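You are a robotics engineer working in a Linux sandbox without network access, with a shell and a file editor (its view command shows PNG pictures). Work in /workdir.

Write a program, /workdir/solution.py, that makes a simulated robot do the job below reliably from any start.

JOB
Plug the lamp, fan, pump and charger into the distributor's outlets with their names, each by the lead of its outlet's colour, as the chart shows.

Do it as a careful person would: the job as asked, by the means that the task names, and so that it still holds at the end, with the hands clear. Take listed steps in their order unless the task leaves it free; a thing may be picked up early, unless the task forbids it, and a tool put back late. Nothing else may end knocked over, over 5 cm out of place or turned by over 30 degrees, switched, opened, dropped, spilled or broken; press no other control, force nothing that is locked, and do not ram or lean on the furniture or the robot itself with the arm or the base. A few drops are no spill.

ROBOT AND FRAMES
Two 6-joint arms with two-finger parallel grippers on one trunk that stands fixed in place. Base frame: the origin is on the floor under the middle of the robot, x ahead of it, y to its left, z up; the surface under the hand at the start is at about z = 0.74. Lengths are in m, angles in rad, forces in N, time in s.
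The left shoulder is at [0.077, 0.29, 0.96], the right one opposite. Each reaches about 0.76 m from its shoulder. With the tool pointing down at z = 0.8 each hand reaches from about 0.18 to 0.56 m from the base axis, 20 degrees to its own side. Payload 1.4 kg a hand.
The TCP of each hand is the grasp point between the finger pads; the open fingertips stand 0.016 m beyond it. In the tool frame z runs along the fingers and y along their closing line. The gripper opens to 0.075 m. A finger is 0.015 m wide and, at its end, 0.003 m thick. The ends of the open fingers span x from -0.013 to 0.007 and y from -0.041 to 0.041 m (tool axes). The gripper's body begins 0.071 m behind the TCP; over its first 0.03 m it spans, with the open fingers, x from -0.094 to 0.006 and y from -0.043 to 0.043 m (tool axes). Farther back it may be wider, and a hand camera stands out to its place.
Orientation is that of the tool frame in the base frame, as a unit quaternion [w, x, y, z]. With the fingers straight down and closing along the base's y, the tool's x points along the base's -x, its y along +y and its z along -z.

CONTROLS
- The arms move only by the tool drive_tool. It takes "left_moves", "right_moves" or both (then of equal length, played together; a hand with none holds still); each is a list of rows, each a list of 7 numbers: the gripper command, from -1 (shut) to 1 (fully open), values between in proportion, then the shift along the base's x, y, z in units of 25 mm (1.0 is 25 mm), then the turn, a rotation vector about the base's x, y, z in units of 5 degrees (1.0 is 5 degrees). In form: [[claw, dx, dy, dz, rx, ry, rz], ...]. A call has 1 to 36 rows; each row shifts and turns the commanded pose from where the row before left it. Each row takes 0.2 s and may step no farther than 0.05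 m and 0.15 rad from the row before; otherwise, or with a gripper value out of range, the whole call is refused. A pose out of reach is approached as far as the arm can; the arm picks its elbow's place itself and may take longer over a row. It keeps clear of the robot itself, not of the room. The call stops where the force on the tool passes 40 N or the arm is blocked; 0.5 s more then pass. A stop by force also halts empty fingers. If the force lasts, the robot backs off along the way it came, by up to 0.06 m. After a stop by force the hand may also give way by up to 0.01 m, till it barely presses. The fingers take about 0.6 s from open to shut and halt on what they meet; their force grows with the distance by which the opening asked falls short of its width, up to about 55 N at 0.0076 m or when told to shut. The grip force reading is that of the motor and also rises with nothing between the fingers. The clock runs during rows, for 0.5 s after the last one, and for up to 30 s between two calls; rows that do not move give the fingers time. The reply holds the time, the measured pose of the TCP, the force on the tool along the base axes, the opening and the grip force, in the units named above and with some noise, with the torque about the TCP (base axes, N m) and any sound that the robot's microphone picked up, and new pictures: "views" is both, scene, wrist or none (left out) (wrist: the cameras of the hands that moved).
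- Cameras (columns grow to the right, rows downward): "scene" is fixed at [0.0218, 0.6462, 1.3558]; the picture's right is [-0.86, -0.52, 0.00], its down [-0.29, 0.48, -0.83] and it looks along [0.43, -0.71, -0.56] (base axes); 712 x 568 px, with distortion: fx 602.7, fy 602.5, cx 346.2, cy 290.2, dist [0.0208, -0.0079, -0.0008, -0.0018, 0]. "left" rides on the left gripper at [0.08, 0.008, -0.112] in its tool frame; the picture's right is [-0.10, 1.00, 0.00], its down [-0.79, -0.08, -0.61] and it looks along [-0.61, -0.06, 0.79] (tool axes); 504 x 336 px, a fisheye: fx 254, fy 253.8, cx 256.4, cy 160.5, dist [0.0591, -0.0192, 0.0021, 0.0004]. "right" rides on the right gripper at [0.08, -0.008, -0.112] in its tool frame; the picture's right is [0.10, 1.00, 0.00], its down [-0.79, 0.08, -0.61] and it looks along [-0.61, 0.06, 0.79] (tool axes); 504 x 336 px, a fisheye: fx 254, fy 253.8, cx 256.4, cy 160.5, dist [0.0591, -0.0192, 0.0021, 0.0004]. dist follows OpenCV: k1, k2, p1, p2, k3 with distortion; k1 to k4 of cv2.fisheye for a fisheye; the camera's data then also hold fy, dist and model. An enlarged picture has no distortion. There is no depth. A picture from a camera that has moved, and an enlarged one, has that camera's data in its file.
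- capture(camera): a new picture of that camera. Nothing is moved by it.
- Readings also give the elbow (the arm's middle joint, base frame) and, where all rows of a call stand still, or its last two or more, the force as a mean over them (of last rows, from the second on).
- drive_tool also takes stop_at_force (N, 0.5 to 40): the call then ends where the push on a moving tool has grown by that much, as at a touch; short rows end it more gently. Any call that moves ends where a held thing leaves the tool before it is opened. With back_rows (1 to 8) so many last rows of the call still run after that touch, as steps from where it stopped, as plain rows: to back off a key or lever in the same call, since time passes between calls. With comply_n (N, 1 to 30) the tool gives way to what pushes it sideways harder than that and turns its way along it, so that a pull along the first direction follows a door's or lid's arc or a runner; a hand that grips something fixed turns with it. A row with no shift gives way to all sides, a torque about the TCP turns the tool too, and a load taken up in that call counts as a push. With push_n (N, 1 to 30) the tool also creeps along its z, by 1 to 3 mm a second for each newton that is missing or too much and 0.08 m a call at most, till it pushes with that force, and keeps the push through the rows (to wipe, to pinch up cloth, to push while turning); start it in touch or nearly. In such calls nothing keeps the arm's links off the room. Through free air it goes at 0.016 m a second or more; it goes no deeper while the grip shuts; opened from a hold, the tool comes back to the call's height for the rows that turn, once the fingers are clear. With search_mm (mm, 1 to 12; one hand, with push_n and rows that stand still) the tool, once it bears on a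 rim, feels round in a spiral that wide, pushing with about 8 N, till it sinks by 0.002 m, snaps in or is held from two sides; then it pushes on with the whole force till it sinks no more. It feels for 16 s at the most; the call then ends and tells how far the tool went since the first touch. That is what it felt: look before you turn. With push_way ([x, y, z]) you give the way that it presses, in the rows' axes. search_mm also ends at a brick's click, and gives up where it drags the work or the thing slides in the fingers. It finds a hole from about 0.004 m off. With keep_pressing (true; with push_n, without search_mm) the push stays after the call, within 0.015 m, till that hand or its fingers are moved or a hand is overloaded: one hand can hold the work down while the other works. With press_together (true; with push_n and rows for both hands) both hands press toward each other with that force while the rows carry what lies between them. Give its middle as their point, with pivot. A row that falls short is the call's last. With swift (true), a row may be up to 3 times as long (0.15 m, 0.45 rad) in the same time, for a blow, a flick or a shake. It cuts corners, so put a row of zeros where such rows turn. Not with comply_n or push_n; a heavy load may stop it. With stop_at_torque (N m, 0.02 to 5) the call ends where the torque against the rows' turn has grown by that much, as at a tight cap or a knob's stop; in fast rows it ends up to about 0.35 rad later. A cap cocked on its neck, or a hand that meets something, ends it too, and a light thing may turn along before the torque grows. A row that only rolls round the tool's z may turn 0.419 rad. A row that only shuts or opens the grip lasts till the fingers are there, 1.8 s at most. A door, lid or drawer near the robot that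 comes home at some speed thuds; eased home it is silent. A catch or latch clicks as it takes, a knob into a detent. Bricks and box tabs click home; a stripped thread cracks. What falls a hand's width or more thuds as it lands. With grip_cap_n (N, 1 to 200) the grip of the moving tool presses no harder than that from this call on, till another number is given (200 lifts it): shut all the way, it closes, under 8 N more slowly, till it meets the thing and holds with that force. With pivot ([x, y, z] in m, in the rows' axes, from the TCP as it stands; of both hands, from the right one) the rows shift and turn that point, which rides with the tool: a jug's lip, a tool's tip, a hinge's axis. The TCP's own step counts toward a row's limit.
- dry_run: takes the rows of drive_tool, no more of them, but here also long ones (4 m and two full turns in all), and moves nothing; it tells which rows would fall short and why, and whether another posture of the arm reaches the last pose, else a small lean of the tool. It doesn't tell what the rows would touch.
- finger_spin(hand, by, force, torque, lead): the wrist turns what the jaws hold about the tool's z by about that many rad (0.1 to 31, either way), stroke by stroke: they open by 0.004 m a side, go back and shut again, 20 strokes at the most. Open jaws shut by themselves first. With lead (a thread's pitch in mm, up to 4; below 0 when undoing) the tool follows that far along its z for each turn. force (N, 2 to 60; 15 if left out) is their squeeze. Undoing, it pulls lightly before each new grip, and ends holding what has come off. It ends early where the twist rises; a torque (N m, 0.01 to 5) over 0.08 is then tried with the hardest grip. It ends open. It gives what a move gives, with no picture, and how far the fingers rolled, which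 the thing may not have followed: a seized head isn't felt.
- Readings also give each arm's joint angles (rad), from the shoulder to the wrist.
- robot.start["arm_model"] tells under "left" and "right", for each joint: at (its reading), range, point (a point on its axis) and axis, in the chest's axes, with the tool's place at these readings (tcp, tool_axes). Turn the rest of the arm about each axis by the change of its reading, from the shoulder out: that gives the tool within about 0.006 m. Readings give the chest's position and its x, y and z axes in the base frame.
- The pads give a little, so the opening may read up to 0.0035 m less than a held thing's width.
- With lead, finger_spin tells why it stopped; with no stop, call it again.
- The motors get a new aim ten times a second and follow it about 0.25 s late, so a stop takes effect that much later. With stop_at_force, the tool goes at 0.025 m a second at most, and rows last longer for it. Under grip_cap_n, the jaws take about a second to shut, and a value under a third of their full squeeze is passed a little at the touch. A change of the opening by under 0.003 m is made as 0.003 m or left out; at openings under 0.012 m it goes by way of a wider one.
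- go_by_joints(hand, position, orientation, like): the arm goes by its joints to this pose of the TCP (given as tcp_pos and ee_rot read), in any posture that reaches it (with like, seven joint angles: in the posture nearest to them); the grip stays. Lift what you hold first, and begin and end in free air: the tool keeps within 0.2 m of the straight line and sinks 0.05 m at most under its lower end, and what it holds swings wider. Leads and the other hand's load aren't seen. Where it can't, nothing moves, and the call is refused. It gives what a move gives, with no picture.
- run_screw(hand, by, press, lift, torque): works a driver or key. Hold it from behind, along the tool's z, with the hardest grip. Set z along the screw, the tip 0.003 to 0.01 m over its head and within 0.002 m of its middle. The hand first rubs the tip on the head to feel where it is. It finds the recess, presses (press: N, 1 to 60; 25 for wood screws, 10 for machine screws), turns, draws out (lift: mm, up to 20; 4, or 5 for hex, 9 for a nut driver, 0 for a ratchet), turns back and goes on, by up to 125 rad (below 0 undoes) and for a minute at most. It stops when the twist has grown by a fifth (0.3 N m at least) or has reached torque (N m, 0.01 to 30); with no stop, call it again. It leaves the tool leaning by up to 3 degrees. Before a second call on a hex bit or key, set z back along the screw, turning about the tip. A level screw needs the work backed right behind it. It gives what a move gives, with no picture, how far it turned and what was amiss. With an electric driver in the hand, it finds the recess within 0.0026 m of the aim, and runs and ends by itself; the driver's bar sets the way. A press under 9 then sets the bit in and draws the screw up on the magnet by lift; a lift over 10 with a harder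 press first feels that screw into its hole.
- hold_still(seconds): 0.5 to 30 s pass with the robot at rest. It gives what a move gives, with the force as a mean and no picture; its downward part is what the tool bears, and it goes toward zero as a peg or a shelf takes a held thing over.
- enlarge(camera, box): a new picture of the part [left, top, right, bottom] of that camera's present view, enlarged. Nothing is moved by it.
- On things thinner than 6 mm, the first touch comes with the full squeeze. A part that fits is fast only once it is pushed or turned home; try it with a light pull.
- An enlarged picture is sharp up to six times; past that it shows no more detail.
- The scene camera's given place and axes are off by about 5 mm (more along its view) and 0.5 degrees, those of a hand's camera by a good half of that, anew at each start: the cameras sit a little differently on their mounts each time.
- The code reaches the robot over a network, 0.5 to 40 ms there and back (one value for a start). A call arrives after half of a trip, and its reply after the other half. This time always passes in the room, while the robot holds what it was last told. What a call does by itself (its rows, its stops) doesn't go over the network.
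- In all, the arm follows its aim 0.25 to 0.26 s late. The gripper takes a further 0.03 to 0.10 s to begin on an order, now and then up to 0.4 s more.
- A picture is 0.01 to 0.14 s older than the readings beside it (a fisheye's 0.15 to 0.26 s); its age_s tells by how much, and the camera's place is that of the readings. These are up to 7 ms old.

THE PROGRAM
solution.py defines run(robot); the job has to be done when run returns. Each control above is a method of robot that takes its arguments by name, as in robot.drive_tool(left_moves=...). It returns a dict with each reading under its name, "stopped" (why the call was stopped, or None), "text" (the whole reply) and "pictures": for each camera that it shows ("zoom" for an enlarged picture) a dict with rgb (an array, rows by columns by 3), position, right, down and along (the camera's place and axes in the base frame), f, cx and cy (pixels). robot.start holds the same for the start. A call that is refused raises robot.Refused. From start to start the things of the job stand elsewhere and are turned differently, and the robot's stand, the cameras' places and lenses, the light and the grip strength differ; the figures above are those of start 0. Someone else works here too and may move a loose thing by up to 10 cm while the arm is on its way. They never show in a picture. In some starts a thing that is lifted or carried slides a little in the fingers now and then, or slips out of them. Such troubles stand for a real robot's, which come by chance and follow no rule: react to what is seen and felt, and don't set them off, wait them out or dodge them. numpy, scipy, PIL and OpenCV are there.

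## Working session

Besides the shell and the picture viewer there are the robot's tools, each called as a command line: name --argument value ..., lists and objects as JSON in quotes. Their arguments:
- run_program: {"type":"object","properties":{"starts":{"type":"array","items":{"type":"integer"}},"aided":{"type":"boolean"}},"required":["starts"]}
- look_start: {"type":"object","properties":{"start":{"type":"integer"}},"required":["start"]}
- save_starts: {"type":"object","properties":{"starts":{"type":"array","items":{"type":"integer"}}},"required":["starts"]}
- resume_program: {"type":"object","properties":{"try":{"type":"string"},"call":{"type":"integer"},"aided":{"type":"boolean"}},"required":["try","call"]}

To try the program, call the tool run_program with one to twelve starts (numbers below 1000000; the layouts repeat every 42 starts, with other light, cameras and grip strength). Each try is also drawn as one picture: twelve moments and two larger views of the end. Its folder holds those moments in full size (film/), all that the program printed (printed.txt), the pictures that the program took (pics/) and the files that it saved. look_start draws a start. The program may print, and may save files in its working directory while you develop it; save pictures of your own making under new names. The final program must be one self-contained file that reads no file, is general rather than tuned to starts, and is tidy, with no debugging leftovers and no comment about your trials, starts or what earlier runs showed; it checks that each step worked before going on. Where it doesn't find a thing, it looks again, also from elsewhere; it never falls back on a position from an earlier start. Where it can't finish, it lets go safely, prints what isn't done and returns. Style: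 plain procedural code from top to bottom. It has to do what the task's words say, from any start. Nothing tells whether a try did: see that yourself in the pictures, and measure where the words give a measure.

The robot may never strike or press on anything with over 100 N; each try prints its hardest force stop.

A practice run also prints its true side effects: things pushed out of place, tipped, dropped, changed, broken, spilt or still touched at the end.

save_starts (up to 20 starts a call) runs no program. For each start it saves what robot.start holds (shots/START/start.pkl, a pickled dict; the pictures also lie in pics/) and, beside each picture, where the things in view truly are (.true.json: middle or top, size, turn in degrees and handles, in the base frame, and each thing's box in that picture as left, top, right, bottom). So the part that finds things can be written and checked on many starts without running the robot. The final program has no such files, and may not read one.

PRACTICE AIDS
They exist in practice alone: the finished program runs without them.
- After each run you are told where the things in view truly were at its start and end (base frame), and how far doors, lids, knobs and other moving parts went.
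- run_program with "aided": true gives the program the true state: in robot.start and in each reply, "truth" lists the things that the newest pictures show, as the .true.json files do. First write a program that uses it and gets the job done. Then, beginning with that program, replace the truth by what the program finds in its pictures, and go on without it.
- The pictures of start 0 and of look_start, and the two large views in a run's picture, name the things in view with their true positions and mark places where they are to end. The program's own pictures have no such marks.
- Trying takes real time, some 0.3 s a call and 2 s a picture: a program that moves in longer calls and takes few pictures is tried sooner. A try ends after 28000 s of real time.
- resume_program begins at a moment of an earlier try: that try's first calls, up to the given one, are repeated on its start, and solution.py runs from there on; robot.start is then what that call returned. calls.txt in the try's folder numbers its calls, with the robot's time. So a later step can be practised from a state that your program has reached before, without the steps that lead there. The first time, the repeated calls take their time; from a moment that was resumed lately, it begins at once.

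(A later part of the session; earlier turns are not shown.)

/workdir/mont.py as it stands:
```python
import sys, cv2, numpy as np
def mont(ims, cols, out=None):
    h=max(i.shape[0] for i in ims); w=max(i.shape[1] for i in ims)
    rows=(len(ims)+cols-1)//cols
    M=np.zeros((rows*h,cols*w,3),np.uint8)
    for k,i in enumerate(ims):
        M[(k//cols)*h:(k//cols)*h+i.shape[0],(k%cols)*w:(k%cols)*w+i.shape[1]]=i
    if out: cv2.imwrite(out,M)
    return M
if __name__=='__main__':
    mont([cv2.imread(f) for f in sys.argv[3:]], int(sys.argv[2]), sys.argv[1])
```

```bash
cd /workdir; cat > top.py <<'E'
import json, pickle, numpy as np, cv2
from mont import mont
def truth(s):
    out=[]
    for c in ('scene','left','right'):
        for t in json.load(open(f'shots/{s}/pics/000_{c}.true.json'))['things']:
            if not any(o['name']==t['name'] and o.get('centre')==t.get('centre') for o in out): out.append(t)
    return out
def proj(p,P):
    R=np.array([p['right'],p['down'],p['along']]); q=(P-p['position'])@R.T
    x=q[...,0]/q[...,2]; y=q[...,1]/q[...,2]; d=p.get('dist')
    if p.get('model')=='fisheye':
        r=np.hypot(q[...,0],q[...,1]); th=np.arctan2(r,q[...,2]); td=th*(1+d[0]*th**2+d[1]*th**4+d[2]*th**6+d[3]*th**8)
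        x=q[...,0]/np.maximum(r,1e-9)*td; y=q[...,1]/np.maximum(r,1e-9)*td
    elif d is not None and len(d):
        r2=x*x+y*y; k=1+d[0]*r2+d[1]*r2*r2+d[4]*r2**3
        x,y=x*k+2*d[2]*x*y+d[3]*(r2+2*x*x), y*k+d[2]*(r2+2*y*y)+2*d[3]*x*y
    return np.stack([p['f']*x+p['cx'],p.get('fy',p['f'])*y+p['cy']],-1)
if __name__=='__main__':
    ims=[]
    for s in range(45):
        st=pickle.load(open(f'shots/{s}/start.pkl','rb')); p=st['pictures']['scene']
        res=0.002
        X,Y=np.meshgrid(np.arange(0.75,0.15,-res),np.arange(0.55,-0.5,-res),indexing='ij')
        uv=proj(p,np.stack([X,Y,0*X+0.745],-1)).astype(np.float32)
        im=cv2.remap(p['rgb'][...,::-1].copy(),uv[...,0],uv[...,1],cv2.INTER_LINEAR)
        im=np.clip(im*1.4,0,255).astype(np.uint8)
        for t in truth(s):
            if 'plug' in t['name']:
                c=t['centre']; col={'yellow':(0,255,255),'red':(0,0,255),'blue':(255,100,0),'green':(0,255,0)}[t['name'].split()[0]]
                cv2.circle(im,(int((0.55-c[1])/res),int((0.75-c[0])/res)),6,col,1)
        cv2.putText(im,str(s),(5,20),0,0.7,(255,255,255),2)
        ims.append(im)
        print(s,np.round(p['position'],2),round(p['f']),p['rgb'].shape, np.round(st['left_tcp_pos'],2), ' '.join(f"{t['name'][0]}({t['centre'][0]:.2f},{t['centre'][1]:.2f},{t['centre'][2]:.3f},{t['yaw']:.0f},{t['tilt']})" for t in truth(s) if 'plug' in t['name']))
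    mont(ims[:16],4,'v/a.png'); mont(ims[16:32],4,'v/b.png'); mont(ims[32:],4,'v/c.png')
    print(set(t['name'] for s in range(45) for t in truth(s)))
E
python3 top.py
```

```text
0 [0.02 0.65 1.36] 603 (568, 712, 3) [0.3  0.14 1.01] y(0.40,-0.30,0.747,-176,90) y(0.44,-0.29,0.747,-176,90) g(0.39,0.34,0.747,4,90) g(0.43,0.34,0.747,4,90) b(0.30,0.18,0.747,28,90) b(0.34,0.21,0.747,28,90) r(0.29,-0.17,0.747,-175,90) r(0.34,-0.17,0.747,-175,90)
1 [0.2  0.72 1.49] 621 (568, 712, 3) [0.31 0.12 1.01] y(0.38,-0.28,0.747,-159,90) y(0.42,-0.26,0.747,-159,90) g(0.48,0.39,0.747,-13,90) g(0.52,0.38,0.747,-13,90) b(0.30,0.29,0.747,3,90) b(0.34,0.29,0.747,3,90) r(0.29,-0.28,0.747,-157,90) r(0.33,-0.26,0.747,-157,90)
2 [0.12 0.65 1.5 ] 614 (568, 712, 3) [0.31 0.12 1.01] y(0.39,-0.18,0.747,155,90) y(0.43,-0.20,0.747,155,90) g(0.46,0.39,0.747,9,90) g(0.50,0.40,0.747,9,90) b(0.36,0.21,0.747,6,90) b(0.40,0.21,0.747,6,90) r(0.33,-0.27,0.747,178,90) r(0.37,-0.27,0.747,178,90)
3 [0.28 0.69 1.47] 605 (568, 712, 3) [0.26 0.09 1.01] y(0.39,-0.31,0.747,-148,90) y(0.43,-0.28,0.747,-148,90) g(0.49,0.33,0.747,24,90) g(0.53,0.34,0.747,24,90) b(0.31,0.23,0.747,-20,90) b(0.35,0.22,0.747,-20,90) r(0.29,-0.33,0.747,-165,90) r(0.33,-0.32,0.747,-165,90)
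4 [-0.27  0.67  2.28] 778 (568, 712, 3) [0.26 0.09 1.01] y(0.39,-0.21,0.747,173,90) y(0.43,-0.21,0.747,173,90) g(0.41,0.31,0.747,0,90) g(0.46,0.31,0.747,0,90) b(0.37,0.38,0.747,29,90) b(0.41,0.40,0.747,29,90) r(0.36,-0.34,0.747,-174,90) r(0.41,-0.34,0.747,-174,90)
5 [0.31 0.65 1.39] 575 (568, 712, 3) [0.26 0.08 1.01] y(0.41,-0.33,0.747,-152,90) y(0.45,-0.31,0.747,-152,90) g(0.39,0.23,0.747,18,90) g(0.43,0.24,0.747,18,90) b(0.31,0.06,0.747,29,90) b(0.35,0.08,0.747,29,90) r(0.39,-0.42,0.747,-165,90) r(0.43,-0.41,0.747,-165,90)
6 [-0.02  1.14  1.99] 778 (568, 712, 3) [0.26 0.07 1.01] y(0.41,-0.19,0.747,-162,90) y(0.46,-0.22,0.747,-173,90) g(0.39,0.16,0.747,-7,90) g(0.44,0.17,0.747,8,90) b(0.29,0.27,0.747,2,90) b(0.34,0.27,0.747,2,90) r(0.28,-0.30,0.747,176,90) r(0.33,-0.30,0.747,176,90)
7 [0.25 0.69 1.52] 623 (568, 712, 3) [0.26 0.09 1.01] y(0.40,-0.16,0.747,-170,90) y(0.44,-0.15,0.747,-170,90) g(0.43,0.24,0.747,-26,90) g(0.47,0.22,0.747,-26,90) b(0.32,0.32,0.747,-26,90) b(0.36,0.30,0.747,-26,90) r(0.29,-0.17,0.747,-149,90) r(0.33,-0.15,0.747,-149,90)
8 [-0.17  1.32  1.74] 778 (568, 712, 3) [0.31 0.13 1.01] y(0.41,-0.30,0.747,-159,90) y(0.45,-0.28,0.747,-154,90) g(0.46,0.36,0.747,25,90) g(0.50,0.38,0.747,25,90) b(0.31,0.29,0.747,-27,90) b(0.35,0.27,0.747,-27,90) r(0.30,-0.26,0.747,179,90) r(0.34,-0.26,0.747,179,89)
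9 [0.21 0.25 1.79] 576 (568, 712, 3) [0.25 0.1  1.01] y(0.41,-0.26,0.747,-179,90) y(0.45,-0.26,0.747,-179,90) g(0.40,0.24,0.747,-9,90) g(0.45,0.23,0.747,-9,90) b(0.37,0.39,0.747,-20,90) b(0.41,0.37,0.747,-20,90) r(0.28,-0.28,0.747,-176,90) r(0.33,-0.28,0.747,-176,90)
10 [0.03 0.74 1.49] 528 (568, 712, 3) [0.31 0.13 1.01] y(0.42,-0.32,0.747,-175,90) y(0.46,-0.32,0.747,-175,90) g(0.41,0.49,0.752,122,73) g(0.28,0.47,0.747,-155,90) b(0.36,0.37,0.747,-36,90) b(0.40,0.35,0.747,-36,90) r(0.29,-0.14,0.747,171,90) r(0.33,-0.15,0.747,171,90)
11 [0.09 0.86 1.62] 778 (568, 712, 3) [0.26 0.07 1.01] y(0.40,-0.28,0.747,-157,90) y(0.44,-0.26,0.747,-159,90) g(0.40,0.06,0.747,-3,90) g(0.44,0.04,0.747,-5,90) b(0.29,0.19,0.747,-7,90) b(0.33,0.18,0.747,-7,90) r(0.31,-0.44,0.747,-168,90) r(0.35,-0.43,0.747,-168,90)
12 [0.21 0.58 1.48] 660 (568, 712, 3) [0.3  0.13 1.01] y(0.43,-0.18,0.747,164,90) y(0.48,-0.20,0.747,164,90) g(0.45,0.23,0.747,1,90) g(0.49,0.23,0.747,-5,90) b(0.35,0.14,0.747,23,90) b(0.38,0.16,0.747,29,90) r(0.44,-0.30,0.747,156,90) r(0.48,-0.32,0.747,156,90)
13 [ 0.02 -0.61  1.49] 625 (568, 712, 3) [0.27 0.03 1.01] y(0.40,-0.35,0.747,-156,90) y(0.45,-0.33,0.747,-161,90) g(0.38,0.18,0.747,-8,90) g(0.43,0.18,0.747,-8,90) b(0.28,0.10,0.747,1,90) b(0.32,0.10,0.747,1,90) r(0.30,-0.33,0.747,162,90) r(0.34,-0.34,0.747,162,89)
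14 [ 0.23 -0.69  1.36] 683 (568, 712, 3) [0.31 0.13 1.01] y(0.44,-0.19,0.747,159,90) y(0.48,-0.21,0.747,159,90) g(0.45,0.26,0.747,4,90) g(0.50,0.26,0.747,4,90) b(0.33,0.17,0.747,0,90) b(0.37,0.15,0.747,15,90) r(0.34,-0.18,0.747,-167,90) r(0.40,-0.18,0.747,-176,90)
15 [0.16 1.06 1.56] 778 (568, 712, 3) [0.31 0.13 1.01] y(0.40,-0.32,0.747,-171,90) y(0.45,-0.31,0.747,-167,90) g(0.28,0.21,0.747,-2,90) g(0.32,0.21,0.747,-2,90) b(0.34,0.35,0.747,39,90) b(0.38,0.38,0.747,39,90) r(0.31,-0.31,0.747,175,90) r(0.34,-0.30,0.747,-179,90)
16 [0.09 0.65 1.42] 587 (568, 712, 3) [0.26 0.1  1.01] y(0.40,-0.37,0.747,172,90) y(0.44,-0.37,0.747,172,90) g(0.39,0.21,0.747,12,89) g(0.44,0.22,0.747,12,90) b(0.41,0.35,0.747,-19,90) b(0.46,0.34,0.747,-19,90) r(0.29,-0.31,0.747,-179,90) r(0.33,-0.31,0.747,-179,90)
17 [ 0.26 -0.64  1.59] 749 (568, 712, 3) [0.26 0.09 1.01] y(0.43,-0.27,0.747,147,90) y(0.47,-0.29,0.747,147,90) g(0.38,0.16,0.747,3,90) g(0.43,0.16,0.747,3,90) b(0.29,0.12,0.747,-14,90) b(0.34,0.12,0.747,-5,90) r(0.28,-0.19,0.747,-175,90) r(0.33,-0.18,0.747,175,90)
18 [ 0.33 -0.64  1.46] 649 (568, 712, 3) [0.3  0.15 1.01] y(0.41,-0.22,0.747,-176,90) y(0.45,-0.22,0.747,-176,90) g(0.41,0.24,0.747,-9,90) g(0.45,0.23,0.747,-9,90) b(0.35,0.37,0.747,18,90) b(0.39,0.38,0.747,18,90) r(0.32,-0.25,0.747,176,90) r(0.36,-0.25,0.747,176,90)
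19 [0.31 0.84 1.11] 637 (568, 712, 3) [0.29 0.16 1.01] y(0.40,-0.25,0.747,173,90) y(0.44,-0.25,0.747,173,90) g(0.40,0.33,0.747,7,90) g(0.44,0.34,0.747,7,90) b(0.31,0.22,0.747,-32,90) b(0.35,0.19,0.747,-32,90) r(0.38,-0.32,0.747,163,90) r(0.43,-0.33,0.747,163,90)
20 [0.11 0.67 1.34] 633 (568, 712, 3) [0.3  0.15 1.01] y(0.41,-0.28,0.747,170,90) y(0.45,-0.28,0.747,170,90) g(0.40,0.28,0.747,32,90) g(0.44,0.30,0.747,32,90) b(0.31,0.19,0.747,-38,90) b(0.35,0.16,0.747,-38,90) r(0.32,-0.32,0.747,-153,90) r(0.36,-0.30,0.747,-153,90)
21 [0.22 0.76 1.39] 630 (568, 712, 3) [0.3  0.14 1.01] y(0.46,-0.18,0.747,-150,90) y(0.49,-0.16,0.747,-150,90) g(0.55,0.38,0.747,10,90) g(0.59,0.39,0.747,10,90) b(0.35,0.25,0.747,-14,90) b(0.40,0.24,0.747,-14,90) r(0.36,-0.22,0.747,147,90) r(0.40,-0.25,0.747,147,90)
22 [0.77 0.52 1.42] 567 (568, 712, 3) [0.31 0.3  1.01] y(0.25,-0.38,0.747,146,90) y(0.28,-0.40,0.747,148,90) g(0.53,-0.13,0.747,-44,90) g(0.56,-0.16,0.747,-47,90) b(0.59,-0.00,0.747,-80,90) b(0.60,-0.05,0.747,-80,90) r(0.12,-0.50,0.747,129,90) r(0.15,-0.54,0.747,129,90)
23 [0.11 0.68 1.36] 631 (568, 712, 3) [0.3  0.16 1.01] y(0.41,-0.21,0.747,-176,90) y(0.46,-0.20,0.747,-176,90) g(0.41,0.31,0.747,8,90) g(0.45,0.31,0.747,8,90) b(0.28,0.23,0.747,-3,90) b(0.32,0.23,0.747,-3,90) r(0.30,-0.31,0.747,-158,90) r(0.35,-0.30,0.747,-158,90)
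24 [ 0.42 -0.58  1.56] 621 (568, 712, 3) [0.26 0.47 1.01] y(0.43,-0.21,0.747,-177,90) y(0.48,-0.20,0.747,-177,90) g(0.46,0.30,0.747,0,90) g(0.50,0.30,0.747,0,90) b(0.35,0.25,0.747,-1,90) b(0.39,0.24,0.747,-1,90) r(0.39,-0.30,0.747,179,90) r(0.43,-0.30,0.747,179,90)
25 [0.14 0.86 1.19] 651 (568, 712, 3) [0.29 0.17 1.01] y(0.42,-0.26,0.747,173,90) y(0.46,-0.27,0.747,173,90) g(0.40,0.17,0.747,-2,90) g(0.45,0.17,0.747,-2,90) b(0.38,0.37,0.747,31,90) b(0.42,0.40,0.747,31,90) r(0.30,-0.28,0.747,148,90) r(0.34,-0.30,0.747,148,90)
26 [0.22 0.77 1.39] 593 (568, 712, 3) [0.25 0.1  1.01] y(0.38,-0.17,0.747,-174,90) y(0.43,-0.17,0.747,-174,90) g(0.38,0.20,0.747,29,90) g(0.42,0.23,0.747,29,90) b(0.31,0.34,0.747,21,90) b(0.35,0.36,0.747,21,90) r(0.37,-0.28,0.747,169,90) r(0.41,-0.29,0.747,169,90)
27 [0.29 0.71 1.44] 572 (568, 712, 3) [0.31 0.12 1.01] y(0.45,-0.22,0.747,-177,89) y(0.50,-0.22,0.747,176,90) g(0.43,0.16,0.747,-26,90) g(0.47,0.14,0.747,-26,90) b(0.36,0.35,0.747,-8,90) b(0.41,0.34,0.747,-8,90) r(0.37,-0.31,0.747,162,90) r(0.41,-0.33,0.747,153,90)
28 [0.28 0.76 1.36] 580 (568, 712, 3) [0.25 0.1  1.01] y(0.38,-0.32,0.747,176,90) y(0.42,-0.33,0.747,176,90) g(0.41,0.32,0.747,-14,90) g(0.45,0.32,0.747,-17,90) b(0.32,0.35,0.747,0,90) b(0.37,0.34,0.747,-4,90) r(0.30,-0.28,0.747,180,90) r(0.35,-0.28,0.747,180,90)
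29 [-0.01  1.07  1.31] 778 (568, 712, 3) [0.29 0.16 1.01] y(0.41,-0.34,0.747,-142,90) y(0.44,-0.31,0.747,-142,90) g(0.39,0.31,0.747,9,90) g(0.43,0.31,0.747,9,90) b(0.31,0.15,0.747,6,90) b(0.36,0.16,0.747,6,90) r(0.29,-0.22,0.747,-154,90) r(0.33,-0.20,0.747,-154,89)
30 [0.21 0.71 1.42] 553 (568, 712, 3) [0.26 0.08 1.01] y(0.41,-0.27,0.747,142,90) y(0.44,-0.29,0.747,142,90) g(0.38,0.25,0.747,8,90) g(0.42,0.26,0.747,8,90) b(0.35,0.36,0.747,-12,90) b(0.39,0.35,0.747,-12,90) r(0.29,-0.25,0.747,-159,90) r(0.33,-0.23,0.747,-159,90)
31 [0.29 0.81 1.36] 572 (568, 712, 3) [0.3  0.14 1.01] y(0.38,-0.32,0.747,176,90) y(0.42,-0.32,0.747,176,90) g(0.39,0.29,0.747,2,90) g(0.43,0.29,0.747,2,90) b(0.37,0.40,0.747,14,90) b(0.41,0.41,0.747,14,90) r(0.31,-0.23,0.747,-161,90) r(0.35,-0.22,0.747,-161,90)
32 [0.15 0.61 1.39] 618 (568, 712, 3) [0.31 0.12 1.01] y(0.37,-0.24,0.747,-178,90) y(0.42,-0.24,0.747,-178,90) g(0.40,0.24,0.747,4,90) g(0.44,0.24,0.747,4,90) b(0.29,0.14,0.747,8,90) b(0.33,0.15,0.747,8,90) r(0.31,-0.38,0.747,-180,90) r(0.36,-0.38,0.747,-180,90)
33 [0.24 0.77 1.27] 622 (568, 712, 3) [0.3  0.14 1.01] y(0.41,-0.23,0.747,-150,90) y(0.44,-0.20,0.747,-150,90) g(0.41,0.21,0.747,-5,90) g(0.46,0.20,0.747,-5,90) b(0.28,0.23,0.747,9,90) b(0.33,0.24,0.747,9,90) r(0.31,-0.26,0.747,179,90) r(0.33,-0.24,0.747,170,90)
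34 [0.07 0.78 1.16] 659 (568, 712, 3) [0.3  0.13 1.01] y(0.39,-0.21,0.747,-165,90) y(0.43,-0.20,0.747,-161,90) g(0.40,0.35,0.747,9,90) g(0.45,0.36,0.747,9,90) b(0.30,0.21,0.747,28,90) b(0.34,0.23,0.747,28,90) r(0.40,-0.31,0.747,-159,90) r(0.44,-0.29,0.747,-159,90)
35 [0.14 1.08 1.31] 778 (568, 712, 3) [0.27 0.06 1.01] y(0.40,-0.24,0.747,147,90) y(0.44,-0.27,0.747,147,90) g(0.40,0.30,0.747,-11,90) g(0.44,0.29,0.747,-12,90) b(0.30,0.27,0.747,-21,90) b(0.34,0.25,0.747,-21,90) r(0.38,-0.37,0.747,-173,90) r(0.43,-0.36,0.747,-173,90)
36 [-0.1   1.05  1.27] 778 (568, 712, 3) [0.31 0.13 1.01] y(0.39,-0.13,0.747,149,90) y(0.43,-0.15,0.747,149,90) g(0.40,0.21,0.747,-21,90) g(0.44,0.19,0.747,-21,90) b(0.30,0.21,0.747,-9,90) b(0.35,0.20,0.747,-9,90) r(0.28,-0.30,0.747,180,90) r(0.32,-0.30,0.747,180,90)
37 [0.14 0.28 2.14] 778 (568, 712, 3) [0.26 0.47 1.03] y(0.39,-0.25,0.747,158,90) y(0.43,-0.27,0.747,157,90) g(0.42,0.27,0.747,-4,90) g(0.46,0.26,0.747,0,90) b(0.28,0.22,0.747,6,90) b(0.32,0.23,0.747,6,90) r(0.41,-0.14,0.747,-178,90) r(0.46,-0.14,0.747,173,90)
38 [0.18 0.79 1.82] 778 (568, 712, 3) [0.3  0.14 1.01] y(0.40,-0.21,0.747,162,90) y(0.44,-0.22,0.747,162,90) g(0.39,0.20,0.747,-8,90) g(0.43,0.20,0.747,-8,90) b(0.36,0.30,0.747,-17,90) b(0.41,0.28,0.747,-17,90) r(0.32,-0.26,0.747,144,90) r(0.36,-0.29,0.747,142,90)
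39 [-0.15  1.32  1.81] 778 (568, 712, 3) [0.28 0.44 1.  ] y(0.39,-0.35,0.747,-156,90) y(0.43,-0.33,0.747,-156,90) g(0.40,0.19,0.747,21,90) g(0.44,0.21,0.747,21,90) b(0.30,0.18,0.747,-27,90) b(0.34,0.16,0.747,-27,90) r(0.31,-0.20,0.747,158,90) r(0.35,-0.22,0.747,158,90)
40 [0.16 0.95 1.72] 778 (568, 712, 3) [0.3  0.15 1.01] y(0.38,-0.18,0.747,-151,88) y(0.43,-0.20,0.747,-168,90) g(0.40,0.24,0.747,-1,90) g(0.45,0.24,0.747,-1,90) b(0.36,0.32,0.747,-6,90) b(0.40,0.32,0.747,-6,90) r(0.30,-0.26,0.747,175,90) r(0.34,-0.24,0.747,176,90)
41 [0.25 0.82 1.42] 610 (568, 712, 3) [0.25 0.1  1.01] y(0.41,-0.21,0.747,-177,90) y(0.46,-0.21,0.747,-177,90) g(0.38,0.30,0.747,-28,90) g(0.43,0.28,0.747,-20,90) b(0.38,0.40,0.747,-16,90) b(0.42,0.39,0.747,-10,90) r(0.29,-0.13,0.747,-154,90) r(0.33,-0.11,0.747,-154,90)
42 [0.03 0.61 1.41] 596 (568, 712, 3) [0.31 0.13 1.01] y(0.40,-0.30,0.747,-176,90) y(0.44,-0.29,0.747,-176,90) g(0.39,0.34,0.747,4,90) g(0.43,0.34,0.747,4,90) b(0.30,0.18,0.747,28,90) b(0.34,0.21,0.747,28,90) r(0.29,-0.17,0.747,-175,90) r(0.34,-0.17,0.747,-175,90)
43 [0.25 0.8  1.39] 620 (568, 712, 3) [0.31 0.13 1.01] y(0.38,-0.28,0.747,-159,90) y(0.42,-0.26,0.747,-159,90) g(0.48,0.39,0.747,-13,90) g(0.52,0.38,0.747,-13,90) b(0.30,0.29,0.747,3,90) b(0.34,0.29,0.747,3,90) r(0.29,-0.28,0.747,-157,90) r(0.33,-0.26,0.747,-157,90)
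44 [-0.21  1.28  1.79] 778 (568, 712, 3) [0.29 0.16 1.01] y(0.39,-0.18,0.747,155,90) y(0.43,-0.20,0.747,155,90) g(0.46,0.39,0.747,9,90) g(0.50,0.39,0.747,9,90) b(0.36,0.21,0.747,6,90) b(0.40,0.21,0.747,6,90) r(0.33,-0.27,0.747,178,90) r(0.37,-0.27,0.747,178,90)
{'red lead', 'green lead', 'white shelf strip', 'yellow plug', 'walnut wedge', 'oak guard rail', 'green plug', 'yellow lead', 'blue plug', 'red plug', 'blue lead'}
```

View /workdir/v/a.png

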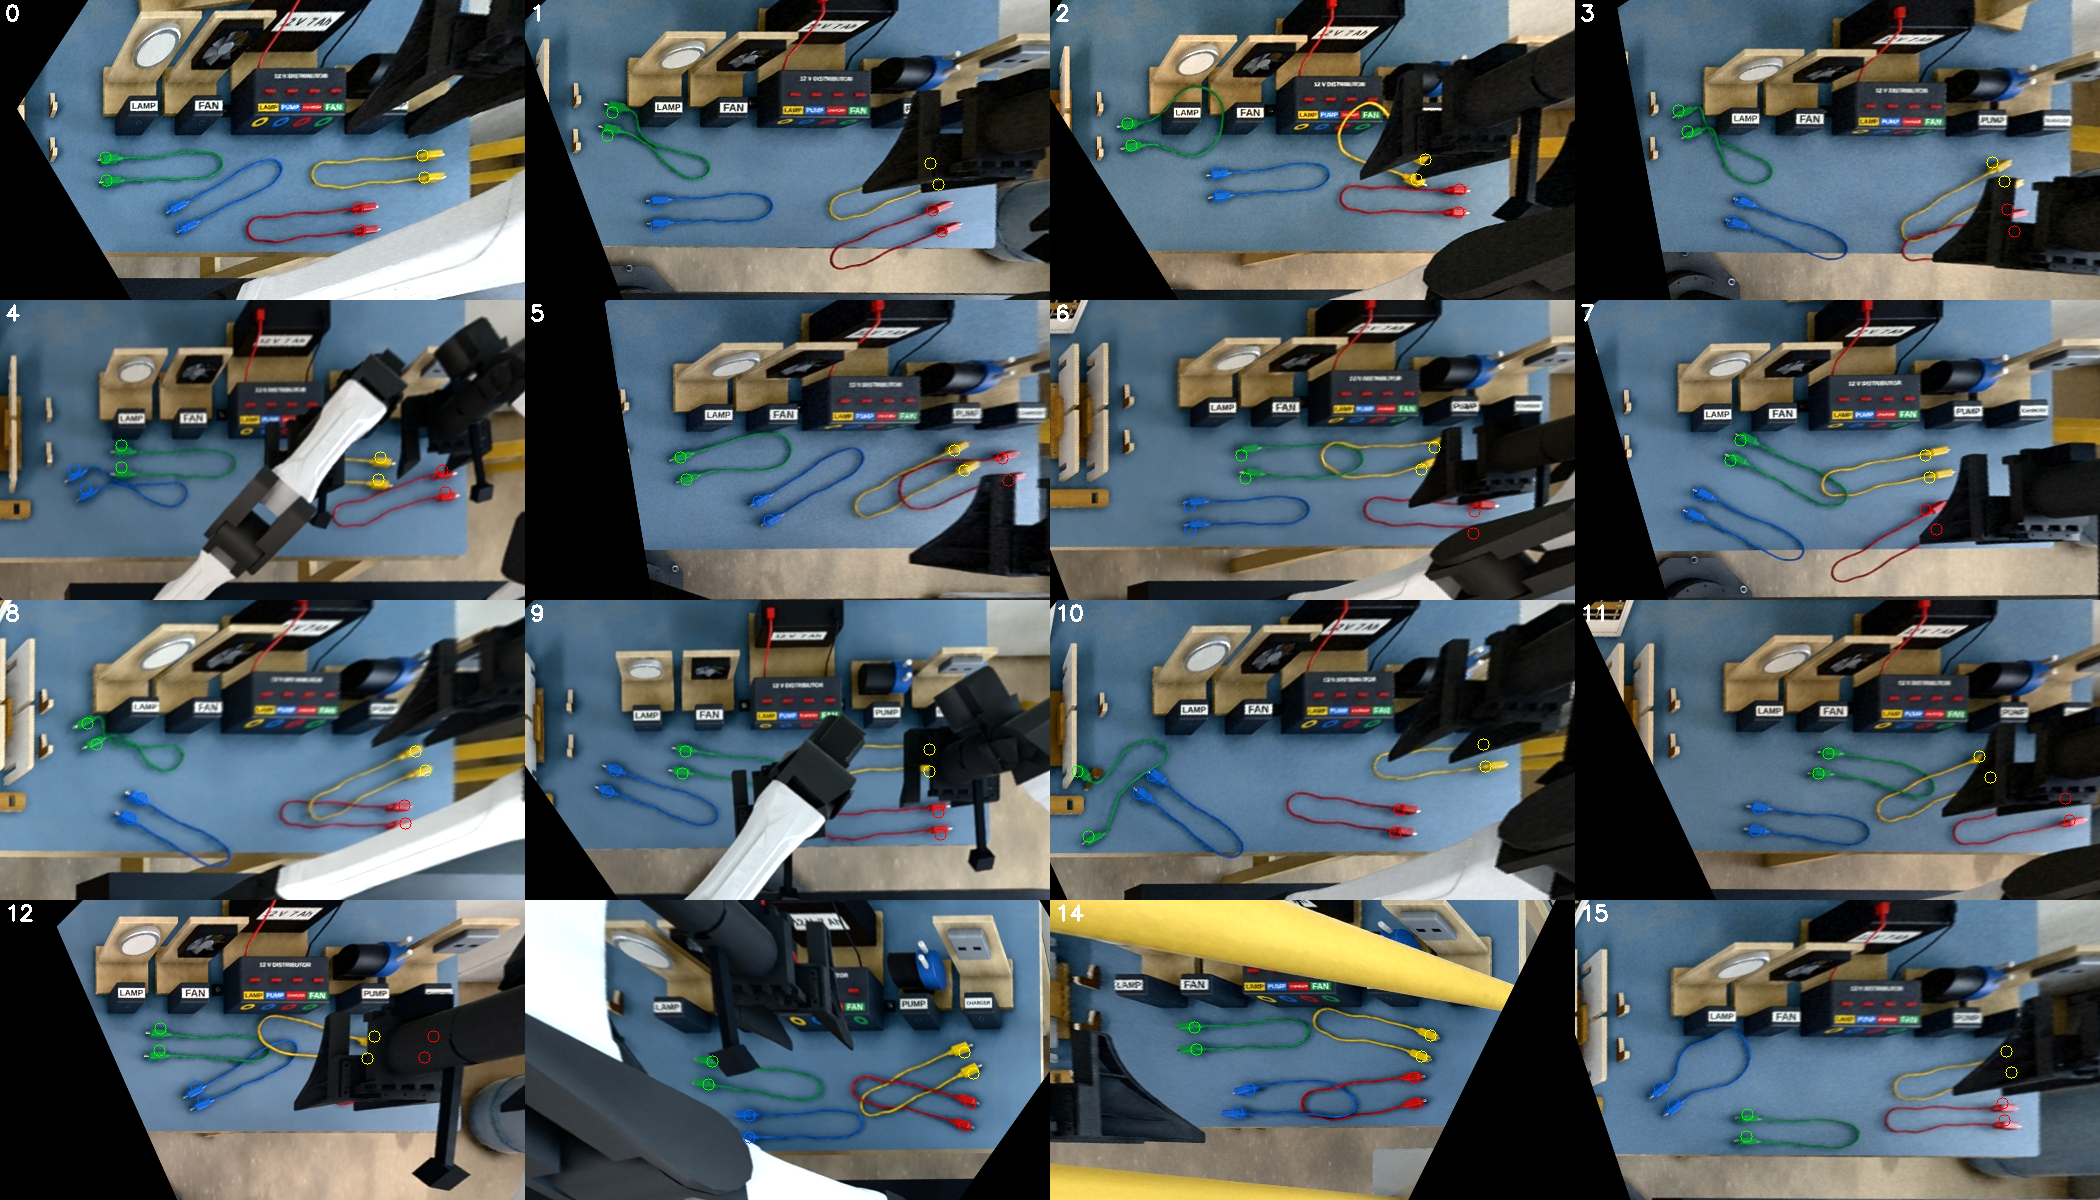

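View /workdir/v/b.png

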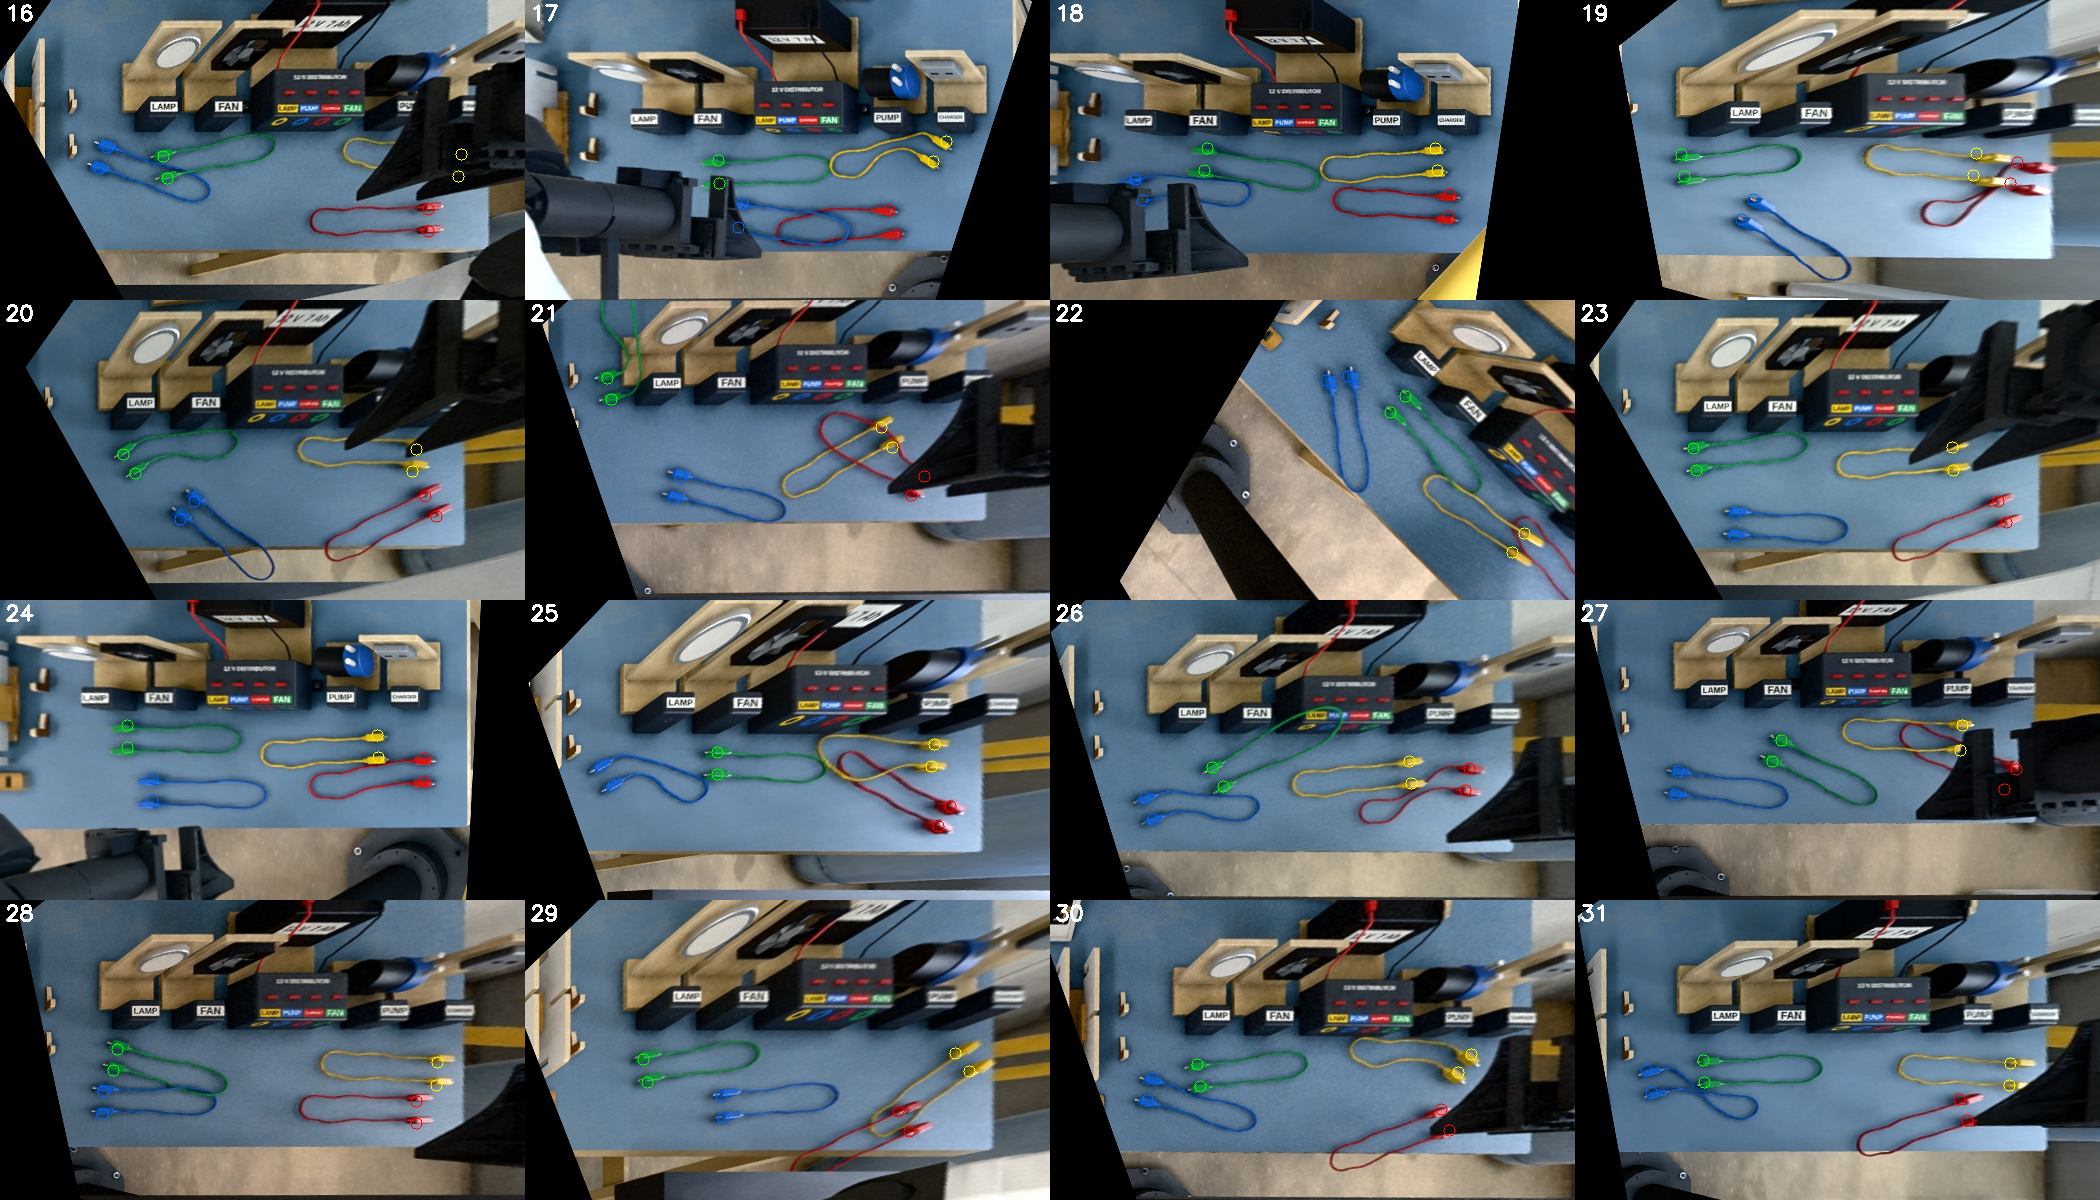

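View /workdir/v/c.png

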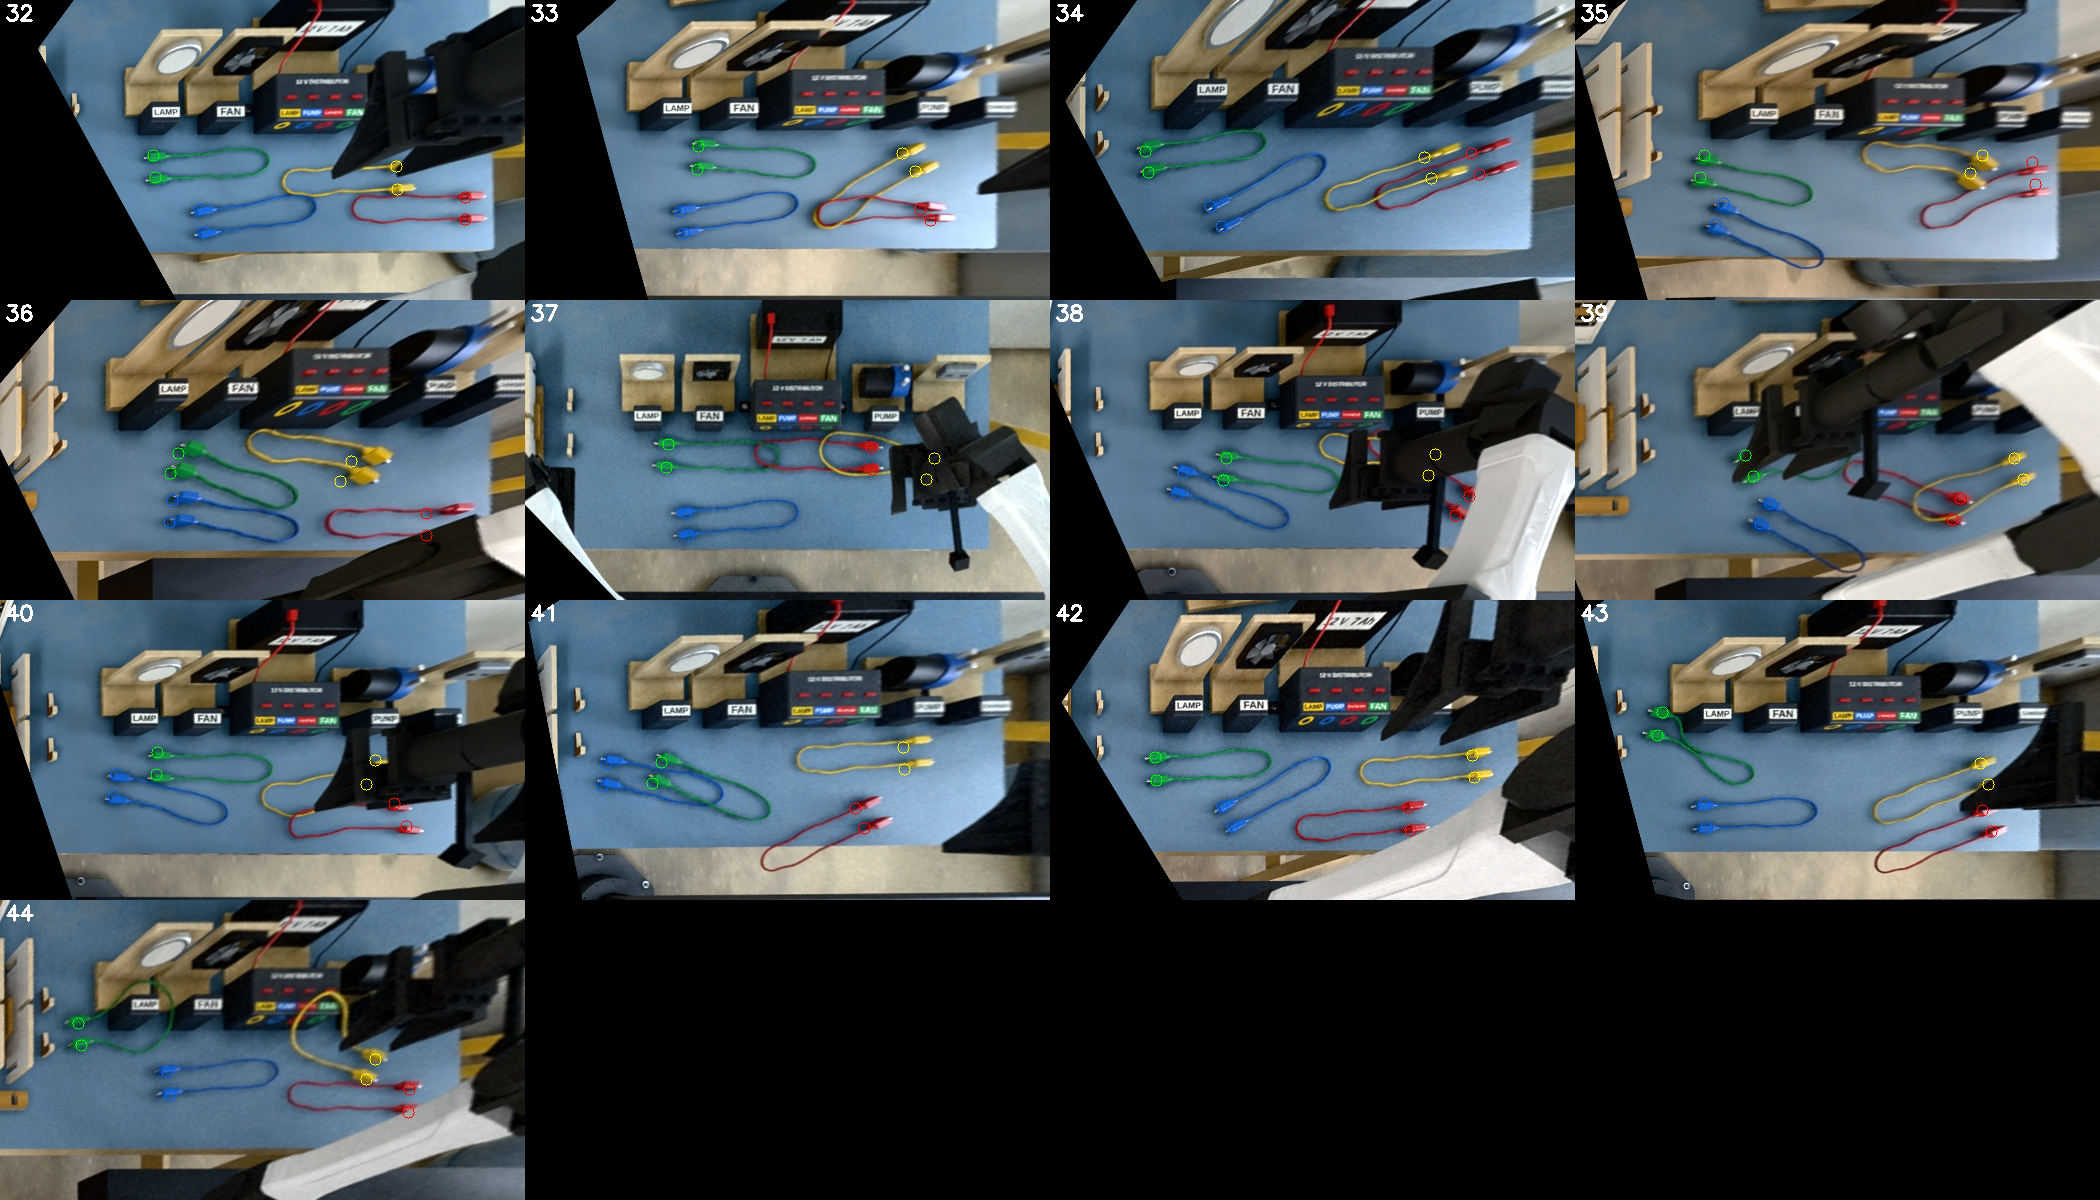

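```bash
cd /workdir; cat > solution.py <<'E'
import numpy as np, pickle, time
from scipy.spatial.transform import Rotation as Rot
def pose(r,h):
    q=r[h+'_ee_rot']; return np.array(r[h+'_tcp_pos']),Rot.from_quat([q[1],q[2],q[3],q[0]]).as_matrix()
def tool(yaw,pitch):
    return (Rot.from_euler('z',yaw,degrees=True)*Rot.from_euler('y',180-pitch,degrees=True)).as_matrix()
def run(robot):
    log=[]
    cmd={h:pose(robot.start,h) for h in ('left','right')}
    def go(h,p,R,g=1,views='none'):
        p=np.array(p); d=p-cmd[h][0]; w=Rot.from_matrix(R@cmd[h][1].T).as_rotvec()
        n=int(max(np.linalg.norm(d)/0.035,np.linalg.norm(w)/0.13))+1
        rows=[[g,*(d/n/0.025),*(np.degrees(w)/n/5)]]*n+[[g,0,0,0,0,0,0]]*2
        r=robot.drive_tool(**{h+'_moves':rows},views=views); cmd[h]=(p,R)
        q,Q=pose(r,h); print(h,r['time'],r['stopped'],'err mm',np.round((q-p)*1e3,1),np.round(np.degrees(Rot.from_matrix(Q@R.T).as_rotvec()),2),r[h+'_force'],r[h+'_joint angles'])
        log.append(r); return r
    def zoom(c,box):
        r=robot.enlarge(camera=c,box=box); log.append(r); return r
    r=go('left',[0.36,0.27,0.86],tool(0,40),views='both'); print(r['text'])
    for i in range(3): go('left',[0.36,0.27,0.86],tool(0,40))
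    r=go('right',[0.38,-0.27,0.86],tool(0,40),views='both')
    r=go('left',[0.44,0.27,0.79],tool(0,40),g=-0.6,views='both')
    r=zoom('left',[150,60,350,260]); print(r['text']); print({k:v for k,v in r['pictures']['zoom'].items() if k!='rgb'}, r['pictures']['zoom']['rgb'].shape)
    zoom('scene',[100,250,400,500])
    go('left',[0.40,0.27,0.84],tool(0,40),g=1)
    r=go('left',[0.42,0.0,0.82],tool(0,40),views='both')
    zoom('left',[150,60,350,260])
    r=go('left',[0.33,0.27,0.86],tool(90,30),views='both')
    r=go('left',[0.33,0.30,0.80],tool(90,30),views='both')
    zoom('left',[100,0,400,260])
    print(robot.dry_run(left_moves=[[1,10,0,0,0,0,0],[1,10,0,0,0,0,0]])['text'])
    pickle.dump(log,open('log.pkl','wb'))
E
```

```text
(no output)
```

run_program --starts '[0]' --aided true

```text
start 0: the program ran to its end; ended at 18 s after 15 calls; force stops 0; side effects: none; picture: runs/004_start0/film.png
truly, at the start (base frame, m): yellow lead middle [0.409, -0.166, 0.743]; yellow plug middle [0.395, -0.298, 0.747], turned -176.0 degrees; yellow plug middle [0.439, -0.295, 0.747], turned -176.0 degrees; green lead middle [0.422, 0.208, 0.743]; green plug middle [0.39, 0.337, 0.747], turned 4.0 degrees; green plug middle [0.435, 0.34, 0.747], turned 4.0 degrees; blue lead middle [0.379, 0.08, 0.743]; blue plug middle [0.298, 0.185, 0.747], turned 28.0 degrees; blue plug middle [0.337, 0.206, 0.747], turned 28.0 degrees; red lead middle [0.301, -0.037, 0.743]; red plug middle [0.29, -0.17, 0.747], turned -175.0 degrees; red plug middle [0.335, -0.166, 0.747], turned -175.0 degrees; walnut wedge middle [0.457, 0.455, 0.751], turned 0.0 degrees
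truly, at the end (base frame, m): yellow lead middle [0.409, -0.166, 0.743]; yellow plug middle [0.395, -0.298, 0.747], turned -176.0 degrees; yellow plug middle [0.439, -0.295, 0.747], turned -176.0 degrees; green lead middle [0.422, 0.208, 0.743]; green plug middle [0.39, 0.337, 0.747], turned 4.0 degrees; green plug middle [0.435, 0.34, 0.747], turned 4.0 degrees; blue lead middle [0.379, 0.08, 0.743]; blue plug middle [0.298, 0.185, 0.747], turned 28.0 degrees; blue plug middle [0.337, 0.206, 0.747], turned 28.0 degrees; red lead middle [0.301, -0.037, 0.743]; red plug middle [0.29, -0.17, 0.747], turned -175.0 degrees; red plug middle [0.335, -0.166, 0.747], turned -175.0 degrees; walnut wedge middle [0.457, 0.455, 0.751], turned 0.0 degrees; walnut wedge middle [0.547, 0.455, 0.751], turned 0.0 degrees; white shelf strip middle [0.5, 0.53, 0.776], turned 0.0 degrees; oak guard rail middle [0.345, 0.62, 0.744], turned -90.0 degrees
04 -0.24  0.11] [0.9, 0.3, -0.1] [0.131, -0.159, 0.0, 2.599, 0.005, 1.656, 0.101]
time: 2.1
left_tcp_pos: [0.3615, 0.27, 0.86]
left_ee_rot: [0.344, -0.001, 0.939, 0.0]
left_force: [0.9, 0.3, -0.1]
left_mean force: [0.4, -0.23, -0.16]
left_wrist_torque: [-0.01, 0.01, 0.01]
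left_grip_width: 0.075
left_gripper_force: 0.1
left_joint angles: [0.131, -0.159, 0.0, 2.599, 0.005, 1.656, 0.101]
left_elbow: [0.038, 0.303, 1.221]
right_tcp_pos: [0.2981, -0.1505, 1.0063]
right_ee_rot: [0.001, -0.001, 1.0, -0.001]
right_force: [-0.2, 0.2, 0.5]
right_mean force: [-0.11, 0.0, -0.28]
right_wrist_torque: [0.01, 0.01, 0.02]
right_grip_width: 0.075
right_gripper_force: 0.1
right_joint angles: [0.489, 0.185, 0.0, 1.517, 1.438, 1.573, 0.487]
right_elbow: [0.12, -0.2678, 1.2199]
left joints allow a turn about the tool's z of: [2.269, -2.094]
chest position: [0.0, -0.0001, 0.9601]
chest axes: [[1.0, 0.0, 0.0], [0.0, 1.0, 0.0], [0.0, 0.0, 1.0]]
left 3.3 None err mm [1.5 0.  0. ] [-0.04 -0.13  0.11] [1.5, -0.5, 0.2] [0.131, -0.159, 0.0, 2.599, 0.005, 1.656, 0.101]
left 4.4 None err mm [ 1.4  0.  -0.1] [-0.04 -0.13  0.11] [-0.5, 0.6, 0.5] [0.131, -0.159, 0.0, 2.599, 0.005, 1.656, 0.101]
left 5.5 None err mm [ 1.4  0.  -0.1] [-0.04 -0.13  0.11] [0.6, 0.1, -0.2] [0.131, -0.159, 0.0, 2.599, 0.005, 1.656, 0.101]
right 7.6 None err mm [1.6 0.8 1.8] [-0.03 -0.24 -0.25] [0.5, -0.7, -0.3] [0.124, -0.08, 0.0, 2.524, -0.002, 1.653, 0.098]
left 9.4 None err mm [-1.2  0.   0.8] [-0.12  0.27  0.32] [-0.3, -0.9, -0.6] [0.098, 0.356, 0.0, 2.396, -0.302, 1.634, 0.08]
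2.28 times; it has an f, cx and cy of its own
{'position': array([0.3066, 0.2773, 0.8252]), 'right': array([0.0704, 0.9958, 0.0589]), 'down': array([ 0.2143, -0.0727,  0.9741]), 'along': array([ 0.9743, -0.0559, -0.2185]), 'f': 579.6, 'cx': 269.3, 'cy': 253.2, 'age_s': 0.241} (504, 504, 3)
left 10.7 None err mm [1.9 0.7 0.1] [ 0.08 -0.24 -0.22] [-0.2, -0.2, -1.0] [0.108, 0.065, 0.0, 2.494, -0.115, 1.637, 0.079]
left 13.3 None err mm [ 0.8 -0.3  1.6] [-0.14  0.01 -0.29] [-0.3, 0.6, -0.6] [0.806, 0.59, 0.0, 1.801, 0.22, 2.049, 0.668]
left 16.8 None err mm [1.5 0.4 0.4] [ 0.25 -0.02 -0.26] [0.8, -0.4, 0.3] [0.271, 0.194, 0.0, 2.112, 0.988, 2.077, 1.874]
left 18.1 None err mm [ 1.  -0.9  1.9] [-0.1  -0.21 -0.14] [-0.8, 0.4, -0.2] [0.168, 0.291, 0.0, 2.267, 0.674, 2.086, 1.761]
left hand would fall short: row 2 (row 2: joint 4 at its end (1 is at the shoulder); short by 0.245 m and 0.0 rad; no clear posture reaches the last pose from here)
```

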